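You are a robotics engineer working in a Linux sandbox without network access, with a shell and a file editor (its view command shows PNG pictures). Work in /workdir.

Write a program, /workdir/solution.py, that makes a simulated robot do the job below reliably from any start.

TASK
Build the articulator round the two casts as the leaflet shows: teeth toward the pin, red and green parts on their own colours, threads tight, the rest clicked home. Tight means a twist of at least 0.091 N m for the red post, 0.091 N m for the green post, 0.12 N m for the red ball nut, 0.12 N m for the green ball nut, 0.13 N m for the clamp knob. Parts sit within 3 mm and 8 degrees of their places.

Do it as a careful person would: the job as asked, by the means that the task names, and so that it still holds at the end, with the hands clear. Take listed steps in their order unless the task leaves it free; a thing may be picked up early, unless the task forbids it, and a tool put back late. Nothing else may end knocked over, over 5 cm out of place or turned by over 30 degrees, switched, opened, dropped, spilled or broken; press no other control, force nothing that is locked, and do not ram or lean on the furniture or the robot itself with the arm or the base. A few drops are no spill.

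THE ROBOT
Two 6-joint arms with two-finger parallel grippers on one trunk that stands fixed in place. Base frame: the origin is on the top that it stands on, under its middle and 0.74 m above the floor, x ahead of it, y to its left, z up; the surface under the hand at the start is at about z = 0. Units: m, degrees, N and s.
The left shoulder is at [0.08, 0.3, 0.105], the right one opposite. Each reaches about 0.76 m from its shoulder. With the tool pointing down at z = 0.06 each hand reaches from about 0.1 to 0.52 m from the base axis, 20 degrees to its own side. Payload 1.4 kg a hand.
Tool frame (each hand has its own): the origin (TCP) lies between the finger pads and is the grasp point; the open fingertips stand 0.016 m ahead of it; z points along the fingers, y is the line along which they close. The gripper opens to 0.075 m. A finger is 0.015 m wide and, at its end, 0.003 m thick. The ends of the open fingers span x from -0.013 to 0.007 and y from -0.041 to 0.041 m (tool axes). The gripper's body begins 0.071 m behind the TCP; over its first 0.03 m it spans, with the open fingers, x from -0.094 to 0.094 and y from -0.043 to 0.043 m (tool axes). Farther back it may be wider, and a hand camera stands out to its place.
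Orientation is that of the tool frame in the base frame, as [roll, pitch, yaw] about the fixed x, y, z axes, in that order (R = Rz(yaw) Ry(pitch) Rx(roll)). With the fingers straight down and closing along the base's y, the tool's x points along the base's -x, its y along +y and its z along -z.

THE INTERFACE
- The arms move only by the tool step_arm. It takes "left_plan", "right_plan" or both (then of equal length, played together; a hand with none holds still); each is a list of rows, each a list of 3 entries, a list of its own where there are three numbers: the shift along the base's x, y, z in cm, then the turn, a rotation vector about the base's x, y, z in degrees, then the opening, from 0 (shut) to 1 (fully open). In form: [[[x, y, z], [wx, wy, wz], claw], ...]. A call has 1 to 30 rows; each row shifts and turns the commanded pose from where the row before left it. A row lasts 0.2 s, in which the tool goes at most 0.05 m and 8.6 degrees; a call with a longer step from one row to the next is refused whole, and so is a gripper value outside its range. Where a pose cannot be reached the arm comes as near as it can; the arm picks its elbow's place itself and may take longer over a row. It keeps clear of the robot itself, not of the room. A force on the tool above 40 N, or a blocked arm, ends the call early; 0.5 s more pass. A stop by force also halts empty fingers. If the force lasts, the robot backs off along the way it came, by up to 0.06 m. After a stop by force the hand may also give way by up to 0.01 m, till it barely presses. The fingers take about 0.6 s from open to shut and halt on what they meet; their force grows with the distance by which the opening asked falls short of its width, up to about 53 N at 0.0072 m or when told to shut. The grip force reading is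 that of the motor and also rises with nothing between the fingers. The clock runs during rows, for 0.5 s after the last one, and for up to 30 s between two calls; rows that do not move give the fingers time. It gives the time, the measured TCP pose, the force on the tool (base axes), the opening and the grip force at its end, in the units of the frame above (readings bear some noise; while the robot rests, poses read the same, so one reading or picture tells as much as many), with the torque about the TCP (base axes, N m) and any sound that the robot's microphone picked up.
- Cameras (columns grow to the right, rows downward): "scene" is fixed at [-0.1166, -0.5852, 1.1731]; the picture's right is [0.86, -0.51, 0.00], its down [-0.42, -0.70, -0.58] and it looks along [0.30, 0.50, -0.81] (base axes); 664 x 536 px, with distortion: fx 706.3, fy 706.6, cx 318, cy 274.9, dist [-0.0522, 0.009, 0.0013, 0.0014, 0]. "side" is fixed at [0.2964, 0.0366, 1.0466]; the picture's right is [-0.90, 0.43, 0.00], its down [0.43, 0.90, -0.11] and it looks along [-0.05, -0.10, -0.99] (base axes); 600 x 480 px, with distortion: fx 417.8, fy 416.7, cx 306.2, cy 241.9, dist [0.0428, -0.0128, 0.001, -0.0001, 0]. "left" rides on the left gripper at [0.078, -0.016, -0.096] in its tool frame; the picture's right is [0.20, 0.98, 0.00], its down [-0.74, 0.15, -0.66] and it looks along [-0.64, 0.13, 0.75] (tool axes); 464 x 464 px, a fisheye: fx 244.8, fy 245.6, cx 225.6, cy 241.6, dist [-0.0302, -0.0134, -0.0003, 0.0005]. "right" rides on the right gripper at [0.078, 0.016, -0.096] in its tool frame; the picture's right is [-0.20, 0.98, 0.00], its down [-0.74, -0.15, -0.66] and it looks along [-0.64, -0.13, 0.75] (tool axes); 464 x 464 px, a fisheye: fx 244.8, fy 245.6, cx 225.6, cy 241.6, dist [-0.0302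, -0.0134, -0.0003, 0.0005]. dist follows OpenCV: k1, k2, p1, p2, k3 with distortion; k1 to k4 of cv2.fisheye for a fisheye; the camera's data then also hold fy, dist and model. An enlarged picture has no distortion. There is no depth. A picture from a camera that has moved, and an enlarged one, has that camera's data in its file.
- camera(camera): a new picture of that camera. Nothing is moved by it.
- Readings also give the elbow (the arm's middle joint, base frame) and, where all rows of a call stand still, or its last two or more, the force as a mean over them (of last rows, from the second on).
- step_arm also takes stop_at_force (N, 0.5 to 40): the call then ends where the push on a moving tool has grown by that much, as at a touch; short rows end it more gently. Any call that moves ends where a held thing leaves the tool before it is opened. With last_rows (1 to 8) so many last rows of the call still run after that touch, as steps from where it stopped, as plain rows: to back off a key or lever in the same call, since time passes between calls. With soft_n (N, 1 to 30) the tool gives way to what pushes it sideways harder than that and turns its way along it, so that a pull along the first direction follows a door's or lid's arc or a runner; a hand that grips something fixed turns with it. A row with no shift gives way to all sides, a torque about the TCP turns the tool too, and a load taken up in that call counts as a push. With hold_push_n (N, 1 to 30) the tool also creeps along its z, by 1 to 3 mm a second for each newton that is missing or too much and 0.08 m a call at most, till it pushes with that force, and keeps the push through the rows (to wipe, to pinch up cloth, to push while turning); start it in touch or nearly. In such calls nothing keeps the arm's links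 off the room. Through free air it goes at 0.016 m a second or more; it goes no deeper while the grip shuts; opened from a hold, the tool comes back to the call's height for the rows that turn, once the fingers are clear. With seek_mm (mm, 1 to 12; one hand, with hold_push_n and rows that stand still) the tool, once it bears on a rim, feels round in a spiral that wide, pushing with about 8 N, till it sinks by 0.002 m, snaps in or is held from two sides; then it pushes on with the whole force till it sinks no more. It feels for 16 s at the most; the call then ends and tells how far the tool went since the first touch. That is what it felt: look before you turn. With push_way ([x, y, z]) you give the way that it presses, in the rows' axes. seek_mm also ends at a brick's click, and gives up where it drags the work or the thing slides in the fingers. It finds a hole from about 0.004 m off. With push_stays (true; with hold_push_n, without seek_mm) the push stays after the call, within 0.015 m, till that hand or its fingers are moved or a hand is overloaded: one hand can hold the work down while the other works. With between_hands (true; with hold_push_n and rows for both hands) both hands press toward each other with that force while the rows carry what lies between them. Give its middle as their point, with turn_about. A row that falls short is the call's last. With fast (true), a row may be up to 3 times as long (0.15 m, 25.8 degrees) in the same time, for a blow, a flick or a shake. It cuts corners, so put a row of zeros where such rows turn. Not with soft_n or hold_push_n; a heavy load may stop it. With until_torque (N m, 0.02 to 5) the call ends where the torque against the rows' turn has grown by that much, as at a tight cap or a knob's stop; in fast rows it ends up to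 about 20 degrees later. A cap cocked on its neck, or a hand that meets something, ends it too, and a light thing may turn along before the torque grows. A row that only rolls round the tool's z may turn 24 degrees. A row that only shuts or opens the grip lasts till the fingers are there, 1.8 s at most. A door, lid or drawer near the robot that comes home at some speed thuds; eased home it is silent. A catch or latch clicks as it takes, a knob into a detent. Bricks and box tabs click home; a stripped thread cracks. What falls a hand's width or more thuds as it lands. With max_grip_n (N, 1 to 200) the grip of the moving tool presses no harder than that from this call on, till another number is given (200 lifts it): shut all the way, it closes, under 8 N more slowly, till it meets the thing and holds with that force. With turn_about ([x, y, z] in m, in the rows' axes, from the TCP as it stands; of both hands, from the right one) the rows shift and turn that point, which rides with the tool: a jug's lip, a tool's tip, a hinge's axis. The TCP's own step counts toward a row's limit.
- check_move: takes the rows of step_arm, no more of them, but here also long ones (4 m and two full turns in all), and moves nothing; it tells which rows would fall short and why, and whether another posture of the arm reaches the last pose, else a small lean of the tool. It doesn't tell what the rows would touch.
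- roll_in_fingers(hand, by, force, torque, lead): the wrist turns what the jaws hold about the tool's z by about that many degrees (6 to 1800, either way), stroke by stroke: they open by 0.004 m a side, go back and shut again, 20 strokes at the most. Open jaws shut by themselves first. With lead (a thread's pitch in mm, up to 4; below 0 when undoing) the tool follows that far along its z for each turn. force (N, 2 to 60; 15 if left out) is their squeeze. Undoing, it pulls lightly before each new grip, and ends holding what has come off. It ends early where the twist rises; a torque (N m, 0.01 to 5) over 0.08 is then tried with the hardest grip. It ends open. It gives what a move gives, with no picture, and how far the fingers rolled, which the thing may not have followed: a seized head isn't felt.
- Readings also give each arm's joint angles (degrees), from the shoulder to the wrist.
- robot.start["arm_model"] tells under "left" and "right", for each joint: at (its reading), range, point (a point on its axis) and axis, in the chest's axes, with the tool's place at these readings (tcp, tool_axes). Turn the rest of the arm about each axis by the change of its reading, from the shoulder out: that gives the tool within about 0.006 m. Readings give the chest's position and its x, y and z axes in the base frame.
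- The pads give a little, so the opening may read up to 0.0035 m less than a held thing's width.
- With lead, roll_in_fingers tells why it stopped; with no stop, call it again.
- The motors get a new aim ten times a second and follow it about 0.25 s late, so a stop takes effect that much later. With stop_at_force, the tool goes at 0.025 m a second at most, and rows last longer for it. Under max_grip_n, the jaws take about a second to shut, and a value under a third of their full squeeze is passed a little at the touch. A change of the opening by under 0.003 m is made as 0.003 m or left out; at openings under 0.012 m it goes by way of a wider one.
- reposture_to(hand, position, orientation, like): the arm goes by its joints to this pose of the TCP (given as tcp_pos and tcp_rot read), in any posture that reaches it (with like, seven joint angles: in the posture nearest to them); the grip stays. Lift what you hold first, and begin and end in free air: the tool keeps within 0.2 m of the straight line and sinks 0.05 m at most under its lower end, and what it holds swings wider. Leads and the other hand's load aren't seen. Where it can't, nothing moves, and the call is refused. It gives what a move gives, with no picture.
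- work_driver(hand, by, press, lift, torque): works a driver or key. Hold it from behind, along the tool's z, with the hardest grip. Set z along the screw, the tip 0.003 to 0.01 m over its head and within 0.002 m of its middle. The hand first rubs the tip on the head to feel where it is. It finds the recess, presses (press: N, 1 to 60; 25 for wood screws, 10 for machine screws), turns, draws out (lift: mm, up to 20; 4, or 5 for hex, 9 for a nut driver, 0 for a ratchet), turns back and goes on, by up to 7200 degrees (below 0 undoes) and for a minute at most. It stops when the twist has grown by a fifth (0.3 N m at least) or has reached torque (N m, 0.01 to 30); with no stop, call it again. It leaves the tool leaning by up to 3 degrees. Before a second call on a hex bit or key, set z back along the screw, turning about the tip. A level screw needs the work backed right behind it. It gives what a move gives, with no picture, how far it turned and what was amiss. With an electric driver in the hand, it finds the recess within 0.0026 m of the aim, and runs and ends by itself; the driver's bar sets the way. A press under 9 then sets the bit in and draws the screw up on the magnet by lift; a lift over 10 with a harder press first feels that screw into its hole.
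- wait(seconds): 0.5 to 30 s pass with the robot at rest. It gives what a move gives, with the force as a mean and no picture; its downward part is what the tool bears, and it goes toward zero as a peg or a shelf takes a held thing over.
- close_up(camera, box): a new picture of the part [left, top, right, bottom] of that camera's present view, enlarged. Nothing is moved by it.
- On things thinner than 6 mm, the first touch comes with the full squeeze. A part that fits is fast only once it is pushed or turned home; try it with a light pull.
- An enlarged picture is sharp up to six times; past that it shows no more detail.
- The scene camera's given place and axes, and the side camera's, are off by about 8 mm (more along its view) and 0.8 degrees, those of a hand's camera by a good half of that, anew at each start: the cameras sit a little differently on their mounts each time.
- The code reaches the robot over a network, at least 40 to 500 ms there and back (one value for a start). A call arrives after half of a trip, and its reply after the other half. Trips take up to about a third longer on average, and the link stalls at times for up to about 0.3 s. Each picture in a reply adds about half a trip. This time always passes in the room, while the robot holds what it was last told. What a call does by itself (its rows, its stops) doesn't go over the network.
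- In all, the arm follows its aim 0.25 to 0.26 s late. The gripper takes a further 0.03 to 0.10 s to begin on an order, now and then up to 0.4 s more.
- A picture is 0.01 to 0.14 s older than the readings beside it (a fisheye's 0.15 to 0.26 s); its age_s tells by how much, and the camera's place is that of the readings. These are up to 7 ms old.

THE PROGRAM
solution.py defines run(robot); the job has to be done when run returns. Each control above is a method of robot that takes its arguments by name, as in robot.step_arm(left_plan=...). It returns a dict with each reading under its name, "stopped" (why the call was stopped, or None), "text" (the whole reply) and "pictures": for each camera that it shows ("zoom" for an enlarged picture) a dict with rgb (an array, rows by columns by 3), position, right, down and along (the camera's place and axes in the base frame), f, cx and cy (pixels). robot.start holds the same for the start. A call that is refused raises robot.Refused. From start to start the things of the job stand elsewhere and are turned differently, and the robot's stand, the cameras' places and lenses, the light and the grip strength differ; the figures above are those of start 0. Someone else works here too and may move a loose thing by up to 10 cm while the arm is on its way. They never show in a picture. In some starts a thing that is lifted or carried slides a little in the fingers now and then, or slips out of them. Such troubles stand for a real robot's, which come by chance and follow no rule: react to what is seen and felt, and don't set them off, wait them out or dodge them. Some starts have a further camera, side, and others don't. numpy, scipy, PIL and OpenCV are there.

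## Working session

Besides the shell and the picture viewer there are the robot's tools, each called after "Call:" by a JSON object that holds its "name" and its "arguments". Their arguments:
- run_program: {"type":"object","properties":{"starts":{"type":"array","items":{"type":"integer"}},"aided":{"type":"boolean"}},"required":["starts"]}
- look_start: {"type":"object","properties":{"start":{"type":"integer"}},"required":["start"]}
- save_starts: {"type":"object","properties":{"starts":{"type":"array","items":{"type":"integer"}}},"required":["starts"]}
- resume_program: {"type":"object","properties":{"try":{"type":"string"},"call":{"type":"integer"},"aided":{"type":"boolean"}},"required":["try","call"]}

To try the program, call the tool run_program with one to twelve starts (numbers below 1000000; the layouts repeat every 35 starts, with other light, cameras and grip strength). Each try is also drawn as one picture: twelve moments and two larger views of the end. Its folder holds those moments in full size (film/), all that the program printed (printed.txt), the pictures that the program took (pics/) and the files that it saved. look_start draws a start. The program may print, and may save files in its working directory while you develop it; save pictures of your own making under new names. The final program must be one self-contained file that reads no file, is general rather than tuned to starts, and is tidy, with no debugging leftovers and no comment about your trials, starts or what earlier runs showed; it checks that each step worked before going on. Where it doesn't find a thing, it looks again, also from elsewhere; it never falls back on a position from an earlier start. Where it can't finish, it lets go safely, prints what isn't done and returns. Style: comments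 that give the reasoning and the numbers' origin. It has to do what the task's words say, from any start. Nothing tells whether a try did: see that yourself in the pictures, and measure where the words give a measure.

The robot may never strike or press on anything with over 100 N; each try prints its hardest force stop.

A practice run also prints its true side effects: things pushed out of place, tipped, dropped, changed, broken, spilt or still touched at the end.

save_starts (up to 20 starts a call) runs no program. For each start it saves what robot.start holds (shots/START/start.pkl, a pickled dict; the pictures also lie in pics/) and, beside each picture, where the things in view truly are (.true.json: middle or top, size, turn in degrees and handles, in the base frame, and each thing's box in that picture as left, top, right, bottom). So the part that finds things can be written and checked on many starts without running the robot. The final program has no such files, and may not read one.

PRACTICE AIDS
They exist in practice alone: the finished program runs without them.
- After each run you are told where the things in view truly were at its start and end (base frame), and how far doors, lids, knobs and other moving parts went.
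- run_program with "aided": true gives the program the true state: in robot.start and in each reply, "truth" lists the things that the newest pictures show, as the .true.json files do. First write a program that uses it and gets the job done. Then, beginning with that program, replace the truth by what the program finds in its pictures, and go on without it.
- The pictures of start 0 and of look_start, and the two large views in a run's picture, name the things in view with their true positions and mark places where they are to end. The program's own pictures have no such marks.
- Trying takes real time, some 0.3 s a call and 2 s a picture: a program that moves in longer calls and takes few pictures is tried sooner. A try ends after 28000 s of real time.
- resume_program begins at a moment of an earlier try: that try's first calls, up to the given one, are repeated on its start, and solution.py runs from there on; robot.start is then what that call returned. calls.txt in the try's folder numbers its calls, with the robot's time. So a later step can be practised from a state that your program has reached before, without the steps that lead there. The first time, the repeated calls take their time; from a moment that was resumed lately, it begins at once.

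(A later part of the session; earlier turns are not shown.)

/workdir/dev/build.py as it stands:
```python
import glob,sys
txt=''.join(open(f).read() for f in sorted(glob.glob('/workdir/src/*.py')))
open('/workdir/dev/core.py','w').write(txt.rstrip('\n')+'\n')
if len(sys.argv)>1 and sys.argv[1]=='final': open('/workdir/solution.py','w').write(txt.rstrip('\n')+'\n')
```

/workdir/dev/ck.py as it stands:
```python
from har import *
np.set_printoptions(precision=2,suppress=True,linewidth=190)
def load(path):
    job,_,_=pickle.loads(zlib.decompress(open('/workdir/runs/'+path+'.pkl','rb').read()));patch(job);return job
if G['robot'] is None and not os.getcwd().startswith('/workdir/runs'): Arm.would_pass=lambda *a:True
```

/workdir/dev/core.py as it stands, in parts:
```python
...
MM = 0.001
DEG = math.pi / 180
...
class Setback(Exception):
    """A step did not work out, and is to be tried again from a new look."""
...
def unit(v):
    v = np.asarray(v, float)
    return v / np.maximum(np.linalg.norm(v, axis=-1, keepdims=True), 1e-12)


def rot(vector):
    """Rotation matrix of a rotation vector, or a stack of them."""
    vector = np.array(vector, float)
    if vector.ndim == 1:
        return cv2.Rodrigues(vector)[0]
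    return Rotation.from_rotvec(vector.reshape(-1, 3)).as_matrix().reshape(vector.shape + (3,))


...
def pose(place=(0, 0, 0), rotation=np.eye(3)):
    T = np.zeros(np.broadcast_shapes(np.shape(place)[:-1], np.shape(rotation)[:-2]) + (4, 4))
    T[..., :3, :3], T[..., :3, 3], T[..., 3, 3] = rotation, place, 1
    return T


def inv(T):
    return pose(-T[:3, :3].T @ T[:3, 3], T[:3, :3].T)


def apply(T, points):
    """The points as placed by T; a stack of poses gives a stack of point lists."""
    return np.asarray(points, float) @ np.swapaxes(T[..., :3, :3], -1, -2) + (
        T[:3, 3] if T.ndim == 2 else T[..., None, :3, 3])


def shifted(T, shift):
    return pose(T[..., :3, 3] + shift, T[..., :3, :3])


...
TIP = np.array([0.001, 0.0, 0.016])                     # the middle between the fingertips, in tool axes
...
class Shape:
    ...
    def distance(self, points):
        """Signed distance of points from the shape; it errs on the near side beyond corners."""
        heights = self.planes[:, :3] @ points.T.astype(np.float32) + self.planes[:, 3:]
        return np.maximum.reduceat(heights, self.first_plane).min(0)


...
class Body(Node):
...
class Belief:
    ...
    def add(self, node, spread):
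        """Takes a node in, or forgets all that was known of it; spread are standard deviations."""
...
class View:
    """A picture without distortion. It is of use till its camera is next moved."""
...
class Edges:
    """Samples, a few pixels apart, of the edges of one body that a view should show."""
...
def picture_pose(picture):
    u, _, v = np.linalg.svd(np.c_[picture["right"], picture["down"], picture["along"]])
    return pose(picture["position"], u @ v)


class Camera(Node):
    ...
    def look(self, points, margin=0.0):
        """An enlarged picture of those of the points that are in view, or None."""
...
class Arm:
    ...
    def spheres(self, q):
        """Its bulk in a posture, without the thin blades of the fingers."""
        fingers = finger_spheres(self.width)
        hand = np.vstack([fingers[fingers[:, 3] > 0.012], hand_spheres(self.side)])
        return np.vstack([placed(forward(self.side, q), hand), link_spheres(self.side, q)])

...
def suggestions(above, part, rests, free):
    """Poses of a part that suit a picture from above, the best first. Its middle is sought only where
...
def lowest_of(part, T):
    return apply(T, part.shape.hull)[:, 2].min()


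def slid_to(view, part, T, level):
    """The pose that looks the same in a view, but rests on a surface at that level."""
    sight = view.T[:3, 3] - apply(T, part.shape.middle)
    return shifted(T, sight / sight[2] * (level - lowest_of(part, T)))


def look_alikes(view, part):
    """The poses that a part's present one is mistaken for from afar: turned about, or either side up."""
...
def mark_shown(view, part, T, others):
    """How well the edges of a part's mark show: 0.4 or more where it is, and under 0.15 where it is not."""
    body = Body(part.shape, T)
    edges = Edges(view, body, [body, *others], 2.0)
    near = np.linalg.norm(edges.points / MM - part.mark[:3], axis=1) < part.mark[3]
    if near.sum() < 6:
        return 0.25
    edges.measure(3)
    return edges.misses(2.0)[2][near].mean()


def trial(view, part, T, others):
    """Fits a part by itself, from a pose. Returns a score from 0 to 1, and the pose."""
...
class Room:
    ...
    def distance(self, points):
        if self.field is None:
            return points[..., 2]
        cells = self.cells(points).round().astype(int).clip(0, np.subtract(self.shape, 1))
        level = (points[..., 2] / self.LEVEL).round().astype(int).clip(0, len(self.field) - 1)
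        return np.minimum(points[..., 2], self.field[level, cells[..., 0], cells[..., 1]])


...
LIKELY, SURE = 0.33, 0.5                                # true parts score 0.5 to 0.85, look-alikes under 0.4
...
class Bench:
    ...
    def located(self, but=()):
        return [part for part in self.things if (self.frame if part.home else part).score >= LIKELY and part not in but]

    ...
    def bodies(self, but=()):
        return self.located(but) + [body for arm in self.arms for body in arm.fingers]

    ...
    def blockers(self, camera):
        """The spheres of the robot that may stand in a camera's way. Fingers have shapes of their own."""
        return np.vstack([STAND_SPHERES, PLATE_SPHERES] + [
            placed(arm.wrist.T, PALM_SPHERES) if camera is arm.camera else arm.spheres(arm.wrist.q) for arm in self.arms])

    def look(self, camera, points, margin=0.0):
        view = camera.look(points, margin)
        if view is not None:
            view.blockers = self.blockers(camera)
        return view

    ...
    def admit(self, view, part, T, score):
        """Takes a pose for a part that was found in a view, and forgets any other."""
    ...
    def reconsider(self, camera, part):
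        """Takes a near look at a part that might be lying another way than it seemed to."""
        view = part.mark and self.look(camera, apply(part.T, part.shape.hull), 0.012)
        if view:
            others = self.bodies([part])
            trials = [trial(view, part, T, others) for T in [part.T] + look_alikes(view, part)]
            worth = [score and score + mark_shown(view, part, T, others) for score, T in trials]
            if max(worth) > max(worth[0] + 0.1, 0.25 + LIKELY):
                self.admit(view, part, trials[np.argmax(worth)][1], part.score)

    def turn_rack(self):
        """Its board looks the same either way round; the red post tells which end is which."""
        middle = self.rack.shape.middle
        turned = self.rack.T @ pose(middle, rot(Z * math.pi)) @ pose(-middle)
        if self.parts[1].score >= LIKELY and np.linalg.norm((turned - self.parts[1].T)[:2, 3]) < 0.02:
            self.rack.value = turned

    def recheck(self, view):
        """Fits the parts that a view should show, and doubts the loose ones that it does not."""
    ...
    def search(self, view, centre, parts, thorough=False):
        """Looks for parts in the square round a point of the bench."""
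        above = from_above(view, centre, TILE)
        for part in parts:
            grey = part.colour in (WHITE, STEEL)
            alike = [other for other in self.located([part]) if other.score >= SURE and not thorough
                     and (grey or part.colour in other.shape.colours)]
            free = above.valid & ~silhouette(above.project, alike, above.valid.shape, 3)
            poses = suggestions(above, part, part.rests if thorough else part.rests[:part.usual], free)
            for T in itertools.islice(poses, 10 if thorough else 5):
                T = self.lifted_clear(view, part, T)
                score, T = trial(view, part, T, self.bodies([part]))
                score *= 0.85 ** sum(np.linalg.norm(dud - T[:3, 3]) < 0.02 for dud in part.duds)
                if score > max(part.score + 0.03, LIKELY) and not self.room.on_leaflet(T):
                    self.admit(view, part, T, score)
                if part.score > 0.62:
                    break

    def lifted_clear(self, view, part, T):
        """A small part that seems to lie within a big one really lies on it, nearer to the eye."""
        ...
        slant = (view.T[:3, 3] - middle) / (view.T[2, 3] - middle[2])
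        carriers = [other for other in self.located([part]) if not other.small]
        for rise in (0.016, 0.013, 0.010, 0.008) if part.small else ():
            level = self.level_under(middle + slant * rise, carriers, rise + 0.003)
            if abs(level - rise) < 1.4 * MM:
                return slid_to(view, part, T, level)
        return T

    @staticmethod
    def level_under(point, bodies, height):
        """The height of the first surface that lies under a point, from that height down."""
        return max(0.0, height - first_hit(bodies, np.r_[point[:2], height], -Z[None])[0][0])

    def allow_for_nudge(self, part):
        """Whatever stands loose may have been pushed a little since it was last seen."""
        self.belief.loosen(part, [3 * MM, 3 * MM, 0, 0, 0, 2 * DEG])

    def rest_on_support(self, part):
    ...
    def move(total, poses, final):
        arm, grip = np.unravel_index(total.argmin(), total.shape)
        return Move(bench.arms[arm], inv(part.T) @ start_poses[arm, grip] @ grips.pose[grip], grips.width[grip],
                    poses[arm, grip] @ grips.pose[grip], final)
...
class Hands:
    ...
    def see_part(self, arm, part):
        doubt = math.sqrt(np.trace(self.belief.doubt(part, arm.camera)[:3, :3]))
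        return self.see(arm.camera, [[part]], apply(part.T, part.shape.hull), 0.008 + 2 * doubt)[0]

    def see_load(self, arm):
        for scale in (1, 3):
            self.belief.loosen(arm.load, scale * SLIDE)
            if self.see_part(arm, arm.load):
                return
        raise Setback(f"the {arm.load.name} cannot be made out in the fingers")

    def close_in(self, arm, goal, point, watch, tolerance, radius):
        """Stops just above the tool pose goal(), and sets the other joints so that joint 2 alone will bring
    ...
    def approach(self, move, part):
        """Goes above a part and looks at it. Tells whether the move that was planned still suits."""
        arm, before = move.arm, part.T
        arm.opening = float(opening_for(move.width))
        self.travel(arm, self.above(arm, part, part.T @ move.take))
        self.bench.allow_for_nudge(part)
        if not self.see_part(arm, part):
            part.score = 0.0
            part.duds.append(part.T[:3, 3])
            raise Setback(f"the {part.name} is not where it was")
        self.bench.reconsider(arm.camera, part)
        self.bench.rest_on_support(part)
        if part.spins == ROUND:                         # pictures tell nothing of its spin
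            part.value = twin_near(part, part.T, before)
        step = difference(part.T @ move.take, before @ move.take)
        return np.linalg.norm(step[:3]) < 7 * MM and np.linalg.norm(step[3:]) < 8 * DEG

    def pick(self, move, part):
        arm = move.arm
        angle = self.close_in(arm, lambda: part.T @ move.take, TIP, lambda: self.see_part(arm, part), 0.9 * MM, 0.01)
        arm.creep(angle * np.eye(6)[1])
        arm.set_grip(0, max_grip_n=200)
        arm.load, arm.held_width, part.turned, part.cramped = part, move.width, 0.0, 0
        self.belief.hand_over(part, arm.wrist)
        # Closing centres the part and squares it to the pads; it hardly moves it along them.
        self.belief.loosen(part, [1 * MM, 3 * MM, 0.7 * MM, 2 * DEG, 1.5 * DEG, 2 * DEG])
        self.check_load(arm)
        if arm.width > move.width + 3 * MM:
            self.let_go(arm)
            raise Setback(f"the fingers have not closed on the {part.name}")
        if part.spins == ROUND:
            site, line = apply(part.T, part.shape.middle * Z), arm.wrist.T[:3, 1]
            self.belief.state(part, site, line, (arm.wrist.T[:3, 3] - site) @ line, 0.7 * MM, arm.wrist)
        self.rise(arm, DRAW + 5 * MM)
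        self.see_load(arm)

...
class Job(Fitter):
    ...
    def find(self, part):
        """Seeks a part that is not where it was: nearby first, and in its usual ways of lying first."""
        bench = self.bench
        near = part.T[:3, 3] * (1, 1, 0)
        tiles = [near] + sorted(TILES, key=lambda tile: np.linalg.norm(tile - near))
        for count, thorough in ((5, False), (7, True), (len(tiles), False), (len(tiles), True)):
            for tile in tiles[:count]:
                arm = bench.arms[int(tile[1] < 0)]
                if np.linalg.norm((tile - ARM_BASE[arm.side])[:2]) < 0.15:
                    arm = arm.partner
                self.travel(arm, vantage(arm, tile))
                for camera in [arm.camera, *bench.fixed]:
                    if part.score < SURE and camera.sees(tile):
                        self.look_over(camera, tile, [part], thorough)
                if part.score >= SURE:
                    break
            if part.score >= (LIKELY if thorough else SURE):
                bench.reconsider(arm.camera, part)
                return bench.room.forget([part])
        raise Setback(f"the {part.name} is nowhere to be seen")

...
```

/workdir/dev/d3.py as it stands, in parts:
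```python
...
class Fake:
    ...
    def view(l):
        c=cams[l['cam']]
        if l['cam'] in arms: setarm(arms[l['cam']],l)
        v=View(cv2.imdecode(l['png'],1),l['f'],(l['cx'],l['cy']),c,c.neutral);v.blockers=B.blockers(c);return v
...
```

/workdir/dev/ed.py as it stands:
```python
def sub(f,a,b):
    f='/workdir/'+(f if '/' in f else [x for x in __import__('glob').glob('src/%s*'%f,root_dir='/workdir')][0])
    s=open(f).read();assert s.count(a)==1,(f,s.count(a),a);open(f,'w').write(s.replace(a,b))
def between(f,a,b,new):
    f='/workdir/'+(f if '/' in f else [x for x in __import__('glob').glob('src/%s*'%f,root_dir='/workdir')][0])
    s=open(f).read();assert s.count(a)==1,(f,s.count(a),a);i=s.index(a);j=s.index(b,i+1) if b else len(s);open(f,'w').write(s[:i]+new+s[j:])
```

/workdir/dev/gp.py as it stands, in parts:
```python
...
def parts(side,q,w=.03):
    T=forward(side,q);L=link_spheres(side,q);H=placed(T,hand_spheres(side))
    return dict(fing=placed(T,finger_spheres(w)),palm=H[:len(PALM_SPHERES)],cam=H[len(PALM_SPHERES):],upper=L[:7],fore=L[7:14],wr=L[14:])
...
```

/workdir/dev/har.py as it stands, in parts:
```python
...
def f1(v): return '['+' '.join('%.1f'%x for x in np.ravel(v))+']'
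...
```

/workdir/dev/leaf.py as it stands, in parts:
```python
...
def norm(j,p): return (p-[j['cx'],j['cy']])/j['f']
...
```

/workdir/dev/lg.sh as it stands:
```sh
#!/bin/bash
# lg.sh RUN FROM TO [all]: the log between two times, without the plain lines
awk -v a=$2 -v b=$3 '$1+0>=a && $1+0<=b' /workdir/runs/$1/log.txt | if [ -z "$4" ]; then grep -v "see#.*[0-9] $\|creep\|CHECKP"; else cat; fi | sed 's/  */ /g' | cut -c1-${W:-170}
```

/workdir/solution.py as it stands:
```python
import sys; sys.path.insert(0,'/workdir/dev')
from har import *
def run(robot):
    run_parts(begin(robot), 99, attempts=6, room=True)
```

View /workdir/tmp/m.png

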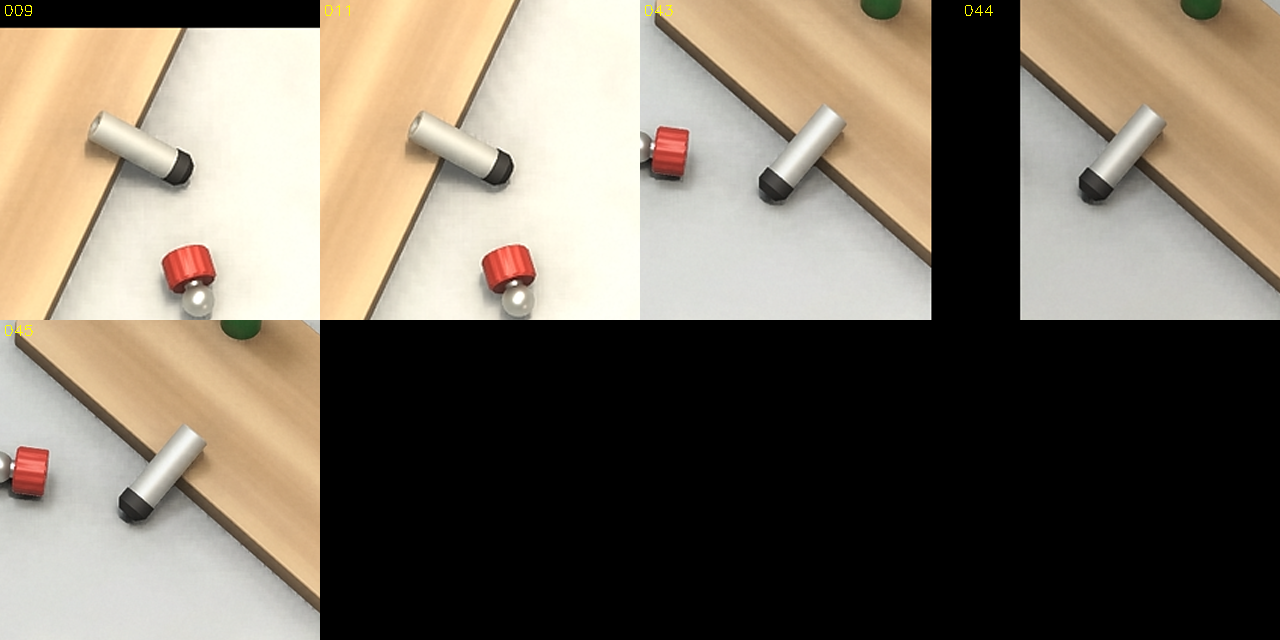

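```bash
cd /workdir; cat src/44_camera.py; sed -n 1,165p src/30_shape.py; ls dev
```

```text
def picture_pose(picture):
    u, _, v = np.linalg.svd(np.c_[picture["right"], picture["down"], picture["along"]])
    return pose(picture["position"], u @ v)


class Camera(Node):
    """Takes enlarged pictures, which have no distortion, of given places. Its own pose is what a single
    picture is off by from the mount: the readings' noise, and the arm's creep since they were taken."""

    JITTER = np.repeat([0.5 * MM, 0.1 * DEG], 3)

    def __init__(self, robot, belief, name, wrist=None):
        picture = robot.start["pictures"][name]
        T = picture_pose(picture)
        self.mount = Node(T if wrist is None else inv(forward(name, wrist.reading)) @ T, wrist)
        super().__init__(np.eye(4), self.mount)
        self.robot, self.belief, self.name, self.wrist, self.lens = robot, belief, name, wrist, picture
        # The task puts a fixed camera 8 mm and 0.8 degrees off, and a hand's by a good half of that.
        belief.add(self.mount, np.repeat([8 * MM, 0.8 * DEG], 3) * (1.0 if wrist is None else 0.6))
        self.size = np.array(picture["rgb"].shape[1::-1])
        self.neutral = neutral_colour(picture["rgb"])

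    def pixels(self, flat):
        """Where the whole picture shows the directions (x, y, 1), to a pixel or two."""
        lens, radius = self.lens, np.maximum(np.linalg.norm(flat, axis=-1, keepdims=True), 1e-9)
        bent = np.arctan(radius) if lens.get("model") == "fisheye" else radius
        k1, k2 = lens.get("dist", (0, 0))[:2]
        return (lens["cx"], lens["cy"]) + lens["f"] * flat / radius * bent * (1 + k1 * bent ** 2 + k2 * bent ** 4)

    def sees(self, points, border=8):
        local = apply(inv(self.T), points)
        pixels = self.pixels(local[..., :2] / np.maximum(local[..., 2:], 1e-3))
        return (local[..., 2] > 0.02) & ((pixels > border) & (pixels < self.size - border)).all(-1)

    def look(self, points, margin=0.0):
        """An enlarged picture of those of the points that are in view, or None."""
        self.value = np.eye(4)
        self.belief.add(self, self.JITTER)
        points = np.reshape(points, (-1, 3))
        local = apply(inv(self.T), points[self.sees(points, 0)])
        if not len(local):
            return None
        flat, room = local[:, :2] / local[:, 2:], margin / local[:, 2:]
        low, high = (flat - room).min(0), (flat + room).max(0)
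        half = self.size * max(((high - low) / self.size).max(), 1 / (6 * self.lens["f"])) / 2
        # The picture is the rectangle round the box's straightened corners, so the box is the one
        # that fits inside the corners of the rectangle that is wanted.
        corners = self.pixels((low + high) / 2 + half * np.array([[[-1, -1], [1, -1]], [[-1, 1], [1, 1]]]))
        box = np.r_[np.maximum([corners[:, 0, 0].max(), corners[0, :, 1].max()], 0),
                    np.minimum([corners[:, 1, 0].min(), corners[1, :, 1].min()], self.size - 1)].round()
        if (box[2:] - box[:2]).min() < 12:
            return None
        picture = self.robot.close_up(camera=self.name, box=box.astype(int).tolist())["pictures"]["zoom"]
        # Flutes and threads, which the shapes leave out, would show at more than 4 pixels to the millimetre.
        share = min(1.0, 4 / MM * local[:, 2].mean() / picture["f"])
        rgb = cv2.resize(picture["rgb"].astype(np.float32), None, fx=share, fy=share, interpolation=cv2.INTER_AREA)
        return View(rgb, picture["f"] * share, np.add((picture["cx"], picture["cy"]), 0.5) * share - 0.5, self, self.neutral)

# ======================================================================================
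# Shapes: edges to look for in pictures, and convex pieces that hide things and collide.
# ======================================================================================

# Colour classes. NONE stands for whatever lies behind a part, ANY for a surface of no fixed look.
NONE, ANY, BLUE, RED, GREEN, ORANGE, YELLOW, WOOD, BLACK, WHITE, STEEL = range(11)
# Hue, its half width (degrees) and the least saturation of the painted classes, from close-ups.
PAINTS = {BLUE: (213, 24, 0.17), RED: (358, 16, 0.30), GREEN: (138, 32, 0.25),
          ORANGE: (19, 11, 0.33), YELLOW: (46, 12, 0.28), WOOD: (30, 14, 0.17)}
EDGE_STEP = 1.0                                         # mm between two samples of an edge


def mirrored(half):
    """A whole outline, anticlockwise, from its right half listed front to back."""
    return list(half) + [(-x, y) for x, y in reversed(half)]


def octagon(half_x, half_y, cut):
    return mirrored([(half_x - cut, -half_y), (half_x, cut - half_y), (half_x, half_y - cut),
                     (half_x - cut, half_y)])


def circle(radius, count):
    angles = np.arange(count) * 2 * math.pi / count
    return radius * np.c_[np.cos(angles), np.sin(angles)]


def at_height(outline, z):
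    return np.c_[np.asarray(outline, float), np.full(len(outline), z)]


class Shape:
    """Built in millimetres by the methods below, then turned to metres by finish()."""

    def __init__(self):
        self.points, self.tangents = [], []
        self.cones, self.balls = [], []                 # their outlines depend on the viewpoint
        self.corners, self.colours = [], []             # one entry for each convex piece

    def piece(self, corners, colour):
        self.corners.append(np.asarray(corners, float))
        self.colours.append(colour)

    def edge(self, a, b):
        length = np.linalg.norm(b - a)
        count = max(1, round(length / EDGE_STEP))
        self.points.append(a + np.outer((np.arange(count) + 0.5) / count, b - a))
        self.tangents.append(np.tile((b - a) / length, (count, 1)))

    def loop(self, corners):
        for a, b in zip(corners, np.roll(corners, -1, 0)):
            self.edge(a, b)

    def ring(self, radius, z, at=(0, 0)):
        around = circle(1, max(12, round(2 * math.pi * radius / EDGE_STEP)))
        self.points.append(at_height(around * radius + at, z))
        self.tangents.append(at_height(around[:, ::-1] * (-1, 1), 0))

    def slab(self, outline, low, high, colour, convex=None, top=None):
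        """An upright prism. convex lists corner numbers that cut a hollow outline into convex
        pieces; top is the outline of the upper face where the walls lean."""
        under, over = at_height(outline, low), at_height(outline if top is None else top, high)
        self.loop(under)
        self.loop(over)
        for a, b in zip(under, over):
            self.edge(a, b)
        for numbers in convex or [list(range(len(outline)))]:
            self.piece(np.r_[under[numbers], over[numbers]], colour)

    def lathe(self, profile, colour, at=(0, 0)):
        """A convex solid of revolution through the (radius, z) points of profile."""
        for radius, z in profile:
            self.ring(radius, z, at)
        self.cones += [(*at, *a, *b) for a, b in zip(profile, profile[1:])]
        sides = 20 if max(radius for radius, _ in profile) > 5 else 10
        self.piece(np.vstack([at_height(circle(radius, sides) + at, z) for radius, z in profile]), colour)

    def peg(self, radius, low, high, at=(0, 0), colour=STEEL, chamfer=1.0):
        self.lathe([(radius, low), (radius, high - chamfer), (radius - chamfer, high)], colour, at)

    def ball(self, radius, z, colour):
        self.balls.append((0, 0, z, radius))
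        self.piece(np.vstack([at_height(circle(radius * math.cos(a), 12), z + radius * math.sin(a))
                              for a in np.radians([-75, -45, -15, 15, 45, 75])]), colour)

    def spot(self, radius, z, at=(0, 0), colour=ANY):
        """A painted disc or the mouth of a hole in a level face."""
        self.ring(radius, z, at)
        self.piece(np.vstack([at_height(circle(radius, 12) + at, z + d) for d in (-0.05, 0.05)]), colour)

    def include(self, other, shift):
        """Adds a finished shape, shifted by so many metres."""
        x, y, z = shift
        self.points.append((other.points + shift) / MM)
        self.tangents.append(other.tangents)
        self.cones += list((other.cones + (x, y, 0, z, 0, z)) / MM)
        self.balls += list((other.balls + (x, y, z, 0)) / MM)
        for corners, colour in zip(other.corners, other.colours):
            self.piece((corners + shift) / MM, colour)

    def finish(self):
        self.points = np.vstack(self.points) * MM
        self.tangents = np.vstack(self.tangents)
        self.cones = np.reshape(self.cones, (-1, 6)) * MM
        self.balls = np.reshape(self.balls, (-1, 4)) * MM
        self.corners = [corners * MM for corners in self.corners]
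        self.colours = np.array(self.colours)
        planes = []
        for corners in self.corners:
            faces = ConvexHull(corners).equations
            planes.append(faces[np.unique(faces.round(5) + 0.0, axis=0, return_index=True)[1]])
        self.planes = np.vstack(planes).astype(np.float32)
        self.first_plane = np.cumsum([0] + [len(p) for p in planes[:-1]])
        everything = np.vstack(self.corners)
        self.hull = everything[ConvexHull(everything).vertices]
        self.low, self.high = everything.min(0), everything.max(0)
        self.middle = (self.low + self.high) / 2
        self.radius = np.linalg.norm(self.hull - self.middle, axis=1).max()
        edges = self.outline(X)[0]
        edges = edges[np.unique((edges / (8 * MM)).round(), axis=0, return_index=True)[1]]
        self.spheres = np.c_[edges, np.full(len(edges), 2 * MM)]   # stand for it while it is carried
        return self

    def middle_of(self, colour):
        corners = np.vstack([corners for corners, own in zip(self.corners, self.colours) if own == colour])
        return (corners.min(0) + corners.max(0)) / 2

    def outline(self, eye):
        """Points and directions of all edges, with the limbs of round pieces as seen from eye."""
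        points, tangents = [self.points], [self.tangents]
        for x, y, r0, z0, r1, z1 in self.cones:
            slope = (r1 - r0) / (z1 - z0)
            cosine = (r0 + slope * (eye[2] - z0)) / max(math.hypot(eye[0] - x, eye[1] - y), 1e-9)
            count = round(abs(z1 - z0) / (EDGE_STEP * MM))
            if abs(cosine) < 1 and count > 1:
                for sign in (-1, 1):
                    angle = math.atan2(eye[1] - y, eye[0] - x) + sign * math.acos(cosine)
                    c, s = math.cos(angle), math.sin(angle)
                    a, b = np.array([[x + r0 * c, y + r0 * s, z0], [x + r1 * c, y + r1 * s, z1]])
                    points.append(a + np.outer((np.arange(count) + 0.5) / count, b - a))
                    tangents.append(np.tile(unit(b - a), (count, 1)))
        for *centre, radius in self.balls:
            sight = eye - centre
            sine = radius / np.linalg.norm(sight)
            axes, around = swing(Z, unit(sight)), circle(1, 36)
            points.append(centre + radius * at_height(around * math.sqrt(1 - sine ** 2), sine) @ axes.T)
            tangents.append(at_height(around[:, ::-1] * (-1, 1), 0) @ axes.T)
        return np.vstack(points), np.vstack(tangents)

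    def cast(self, eye, rays):
        """For each ray eye + t * ray, the t at which it first meets the shape (or inf), and the piece."""
        closing = self.planes[:, :3] @ rays.T.astype(np.float32)
        closing[closing == 0] = 1e-12
        t = -(self.planes[:, :3] @ eye + self.planes[:, 3]).astype(np.float32)[:, None] / closing
        enter = np.maximum.reduceat(np.where(closing < 0, t, -np.inf), self.first_plane)
        leave = np.minimum.reduceat(np.where(closing > 0, t, np.inf), self.first_plane)
        enter[(enter >= leave) | (enter < 0)] = np.inf
        return enter.min(0), enter.argmin(0)

    def distance(self, points):
        """Signed distance of points from the shape; it errs on the near side beyond corners."""
        heights = self.planes[:, :3] @ points.T.astype(np.float32) + self.planes[:, 3:]
        return np.maximum.reduceat(heights, self.first_plane).min(0)

__pycache__
allck.txt
build.py
cal1.py
cal3.py
cam.py
ck.py
conv.py
core.py
crop.py
d1.py
d2.py
d3.py
dbg.py
ds.py
e1.py
ed.py
exp.py
fg1.py
fr1.py
gp.py
gv.py
har.py
kinfit.py
lagfit.py
lay.py
lay1.py
leaf.py
lg.sh
mem.py
mont.py
mp.py
ms.py
ob.py
odd.py
orth.py
ov.py
p1.py
p2.py
pb.py
pb2.py
pb3.py
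probe.py
probe2.py
rc.py
rm1.py
sf1.py
sf2.py
sf3.py
sf4.py
sf5.py
sf6.py
sf7.py
shapefit.py
simple.py
sm.py
snd.py
sol_har.py
sv.py
t1.py
tru.py
tw.py
v1.py
v2.py
w2.py
w3.py
w4.py
w5.py
w6.py
why.py
why2.py
```

```bash
cd /workdir/dev; cat > e1.py <<'E'
from ed import *
sub('64','''            poses = suggestions(above, part, part.rests if thorough else part.rests[:part.usual], free)
            for T in itertools.islice(poses, 10 if thorough else 5):
                T = self.lifted_clear(view, part, T)
                score, T = trial(view, part, T, self.bodies([part]))
''','''            poses = suggestions(above, part, part.rests if thorough else part.rests[:part.usual], free)
            for T in itertools.islice(poses, 10 if thorough else 5):
                ways = [self.lifted_clear(view, part, T), *self.leanings(view, part, T)]
                score, T = max((trial(view, part, way, self.bodies([part])) for way in ways), key=lambda tried: tried[0])
''')
sub('64','''    @staticmethod
    def level_under(''','''    def leanings(self, view, part, T):
        """Or it has one end on the bench and leans on the edge of the big one."""
        points, middle = apply(T, part.shape.spheres[:, :3]), apply(T, part.shape.middle)
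        for other in self.located([part]) if part.shape.radius < 0.025 and lowest_of(part, T) < 2 * MM else ():
            inside = other.shape.distance(apply(inv(other.T), points)) < 0
            if not other.small and 0.03 < inside.mean() < 0.6:
                axis = unit(np.cross(points[inside].mean(0) - middle, Z))
                return [slid_to(view, part, pose(middle, rot(axis * 24 * DEG)) @ shifted(T, -middle), 0.0)]
        return []

    @staticmethod
    def level_under(''')
between('64','''        view = part.mark and self.look(''','''    def turn_rack''','''        view = (part.mark or part.small) and self.look(camera, apply(part.T, part.shape.hull), 0.012)
        if view:
            others = self.bodies([part])
            ways = [part.T] + (look_alikes(view, part) if part.mark else []) + self.leanings(view, part, part.T)
            trials = [trial(view, part, T, others) for T in ways]
            worth = [score and score + mark_shown(view, part, T, others) for score, T in trials]
            if max(worth) > max(worth[0] + 0.1, 0.25 + LIKELY):
                self.admit(view, part, trials[np.argmax(worth)][1], max(part.score, trials[np.argmax(worth)][0]))

''')
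sub('60','''    body = Body(part.shape, T)
    edges = Edges(view, body, [body, *others], 2.0)
''','''    if part.mark is None:
        return 0.25
    body = Body(part.shape, T)
    edges = Edges(view, body, [body, *others], 2.0)
''')
E
python3 e1.py; python3 build.py; cat > f1.py <<'E'
# f1.py RUN_START ck part x y : searches the saved zoom pictures that show (x,y)
from ck import *
import json,glob
run,ckn,idx,x,y=sys.argv[1:6];job=load(run+'/'+ckn);B=job.bench;p=B.parts[int(idx)];P=np.array([float(x)/1e3,float(y)/1e3,0])
for f in sorted(glob.glob('/workdir/runs/%s/pics/*_zoom.json'%run))[:int(sys.argv[6]) if len(sys.argv)>6 else 70]:
    j=json.load(open(f));T=picture_pose(j);l=apply(inv(T),P);u,v=j['cx']+j['f']*l[0]/l[2],j['cy']+j['f']*l[1]/l[2]
    im=cv2.imread(f.replace('.json','.png'))[...,::-1]
    if not(l[2]>0 and 30<u<im.shape[1]-30 and 30<v<im.shape[0]-30): continue
    c=[c for c in B.fixed if np.linalg.norm(picture_pose(c.lens)[:3,3]-T[:3,3])<.01]
    if not c: continue
    c=c[0];c.value=np.eye(4);B.belief.add(c,c.JITTER);view=View(im.astype(np.float32),j['f'],np.array([j['cx'],j['cy']]),c,c.neutral);view.blockers=B.blockers(c)
    p.score=0;t=time.time();B.recheck(view);B.search(view,P,[p]);print(f[-13:-10],c.name,'%.2f'%p.score,apply(p.T,p.shape.middle)/MM,p.T[:3,2],'%.1fs'%(time.time()-t))
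E
python3 f1.py 037_start65 ck_01 14 329 38
```

```text
009 side 0.69 [332.74  33.65  13.25] [-0.9  -0.03 -0.44] 0.6s
011 side 0.64 [332.51  33.9   13.59] [-0.9  -0.02 -0.44] 0.5s
043 scene 0.63 [333.89  35.03  10.59] [-0.9  -0.04 -0.43] 0.7s
044 scene 0.50 [334.38  35.29   9.39] [-0.9  -0.04 -0.43] 0.5s
045 scene 0.59 [332.48  33.5   13.5 ] [-0.89 -0.03 -0.46] 0.8s
```

```bash
cd /workdir; for f in runs/03[0-7]_start*/log.txt; do l=$(grep SURVEY $f | cut -d']' -f2 | tr ';' '\n' | awk '{v=$NF; if (v=="WRONG" || v+0<0.54) printf "%s;", $0}'); [ -n "$l" ] && echo "$(basename $(dirname $f)) $l"; done
```

```text
030_start0  lower cast 0.47; upper cast 0.74 WRONG; support pin 0.52; green ball nut 0.64 WRONG;
030_start20  orange plate 0.44; black plate 0.40; guide pin 0.53;
030_start22  lower cast 0.50;
030_start3  lower cast 0.52; pin table 0.55 WRONG;
030_start8  lower frame 0.51;
031_start1  lower cast 0.40; orange plate 0.46; clamp knob 0.50 WRONG;
031_start10  guide pin 0.36; joint cap 0.53;
031_start14  lower cast 0.49; pin table 0.52;
031_start2  cross bar 0.38;
031_start4  green ball nut 0.51;
031_start5  lower cast 0.53;
031_start9  guide pin 0.46;
032_start15  lower cast 0.53; black plate 0.00 WRONG;
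032_start16  lower cast 0.53;
032_start17  lower cast 0.50 WRONG; upper cast 0.68 WRONG; guide pin 0.58 WRONG; red ball nut 0.66 WRONG; pin table 0.65 WRONG;
032_start19  guide pin 0.45; pin table 0.53;
032_start23  lower cast 0.46;
032_start24  black plate 0.52; guide pin 0.52;
032_start26  red ball nut 0.50; green ball nut 0.53;
032_start27  cross bar 0.53; lower cast 0.50; black plate 0.00 WRONG; pin table 0.49;
033_start20  orange plate 0.46; black plate 0.42;
033_start22  lower cast 0.49;
033_start28  upper frame 0.25 WRONG; cross bar 0.53; lower cast 0.00 WRONG; upper cast 0.47; green ball nut 0.44; pin table 0.49;
033_start30  lower cast 0.52; support pin 0.00;
033_start32  lower cast 0.52;
033_start33  guide pin 0.40;
033_start34  lower cast 0.48;
033_start8  lower cast 0.51; pin table 0.47 WRONG;
036_start51  lower cast 0.51;
036_start54  pin table 0.55 WRONG;
036_start59  guide pin 0.51;
036_start60  lower cast 0.51;
036_start61  lower cast 0.52;
036_start62  cross bar 0.53; lower cast 0.50; black plate 0.45;
036_start65  support pin 0.00;
036_start67  lower cast 0.53;
037_start51  lower cast 0.49;
037_start54  pin table 0.55 WRONG;
037_start59  guide pin 0.51;
037_start60  lower cast 0.52;
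037_start61  lower cast 0.50;
037_start62  cross bar 0.52; lower cast 0.49; black plate 0.51;
037_start65  support pin 0.38; green ball nut 0.53;
037_start67  lower cast 0.52;
```

```bash
cd /workdir/dev; cat > e1.py <<'E'
from ed import *
sub('80','''            if part.score >= (LIKELY if thorough else SURE):
''','''            # Once two finds have come to nothing, a poor match will only do if the whole bench has no better.
            if part.score >= (LIKELY if thorough and (count == len(tiles) or len(part.duds) < 2) else SURE):
''')
sub('70','''        if not self.see_part(arm, part):
            part.score = 0.0
            part.duds.append(part.T[:3, 3])
            raise Setback(f"the {part.name} is not where it was")
''','''        self.need_part(part, self.see_part(arm, part))
''')
sub('70','''    def see_load(self, arm):''','''    @staticmethod
    def need_part(part, seen):
        if not seen:
            part.score = 0.0
            part.duds.append(part.T[:3, 3])
            raise Setback(f"the {part.name} is not where it was")

    def see_load(self, arm):''')
sub('70','''        arm = move.arm
        angle = self.close_in(arm, lambda: part.T @ move.take, TIP, lambda: self.see_part(arm, part), 0.9 * MM, 0.01)
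''','''        arm, seen = move.arm, [part.score >= SURE]
        angle = self.close_in(arm, lambda: part.T @ move.take, TIP, lambda: seen.append(self.see_part(arm, part)), 0.9 * MM, 0.01)
        self.need_part(part, any(seen))
''')
E
python3 e1.py; python3 build.py; cd ..; W=150 dev/lg.sh 037_start54 1330 1720
```

```text
1334.6 stroke = 200 left 1919 push 0 lim 0.00 
1354.0 stroke = 200 left 1719 push 0 lim 0.00 
1373.5 stroke = 200 left 1518 push 0 lim 0.00 
1392.1 stroke = 200 left 1317 push 0 lim 0.00 
1410.7 stroke = 200 left 1117 push 0 lim 0.00 
1429.6 stroke = 200 left 916 push 0 lim 0.00 
1451.4 stroke = 200 left 715 push 0 lim 0.00 
1464.9 SETBACK green ball nut, attempt 1: the fingers have missed the green ball nut
1464.9 clear_hands 
1476.7 tighten green ball nut
1482.3 travel = right p[325.7 -293.0 131.1] F[-1.8 -0.5 1.1] Mz-0.08 w33.0
1482.3 see_articulator = right True yaw -79.9
1490.4 close_in = J2 0.43 rest [-0.7 0.4 0.1] tilt 2.1 p[332.7 -303.1 105.9] F[3.1 0.7 3.0] Mz0.03 w33.0
1508.7 stroke = 40 left 674 push 12 lim 0.40 -0.02 -0.01 -0.01 -0.01 0.00 0.00 0.01 0.01
1529.8 stroke = 200 left 474 push 0 lim 0.00 
1543.1 SETBACK green ball nut, attempt 2: the fingers have missed the green ball nut
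1543.1 clear_hands 
1554.6 tighten green ball nut
1560.1 travel = right p[327.2 -305.3 130.0] F[0.6 -2.0 2.8] Mz-0.03 w33.0
1560.1 see_articulator = right True yaw -86.0
1568.7 close_in = J2 -0.03 rest [-0.2 -0.6 0.1] tilt 1.6 p[326.6 -311.8 103.2] F[2.5 0.7 3.4] Mz0.05 w33.0
1586.5 stroke = 40 left 434 push 12 lim 0.40 -0.03 -0.02 -0.02 -0.01 -0.00 -0.00 -0.00 -0.00
1607.4 stroke = 200 left 233 push 0 lim 0.00 
1620.8 SETBACK green ball nut, attempt 3: the fingers have missed the green ball nut
1620.8 clear_hands 
1632.2 tighten green ball nut
1637.7 travel = right p[318.4 -314.4 130.1] F[0.6 -0.5 3.4] Mz-0.03 w33.3
1637.7 see_articulator = right True yaw -92.0
1653.2 close_in = J2 0.89 rest [-0.6 0.4 0.0] tilt 3.3 p[321.3 -322.0 106.5] F[3.5 -0.1 2.3] Mz0.06 w33.3
1671.9 stroke = 40 left 193 push 12 lim 0.40 -0.01 -0.00 -0.00 0.01 0.01 0.01 0.03 0.06
1690.0 stroke = 173 left 20 push 0 lim 0.00 
1700.9 SETBACK green ball nut, attempt 4: the fingers have missed the green ball nut
1700.9 clear_hands 
1710.8 tighten green ball nut
1716.1 travel = right p[319.0 -318.3 130.1] F[0.8 -0.9 3.6] Mz-0.06 w33.0
1716.1 see_articulator = right True yaw -92.3
```

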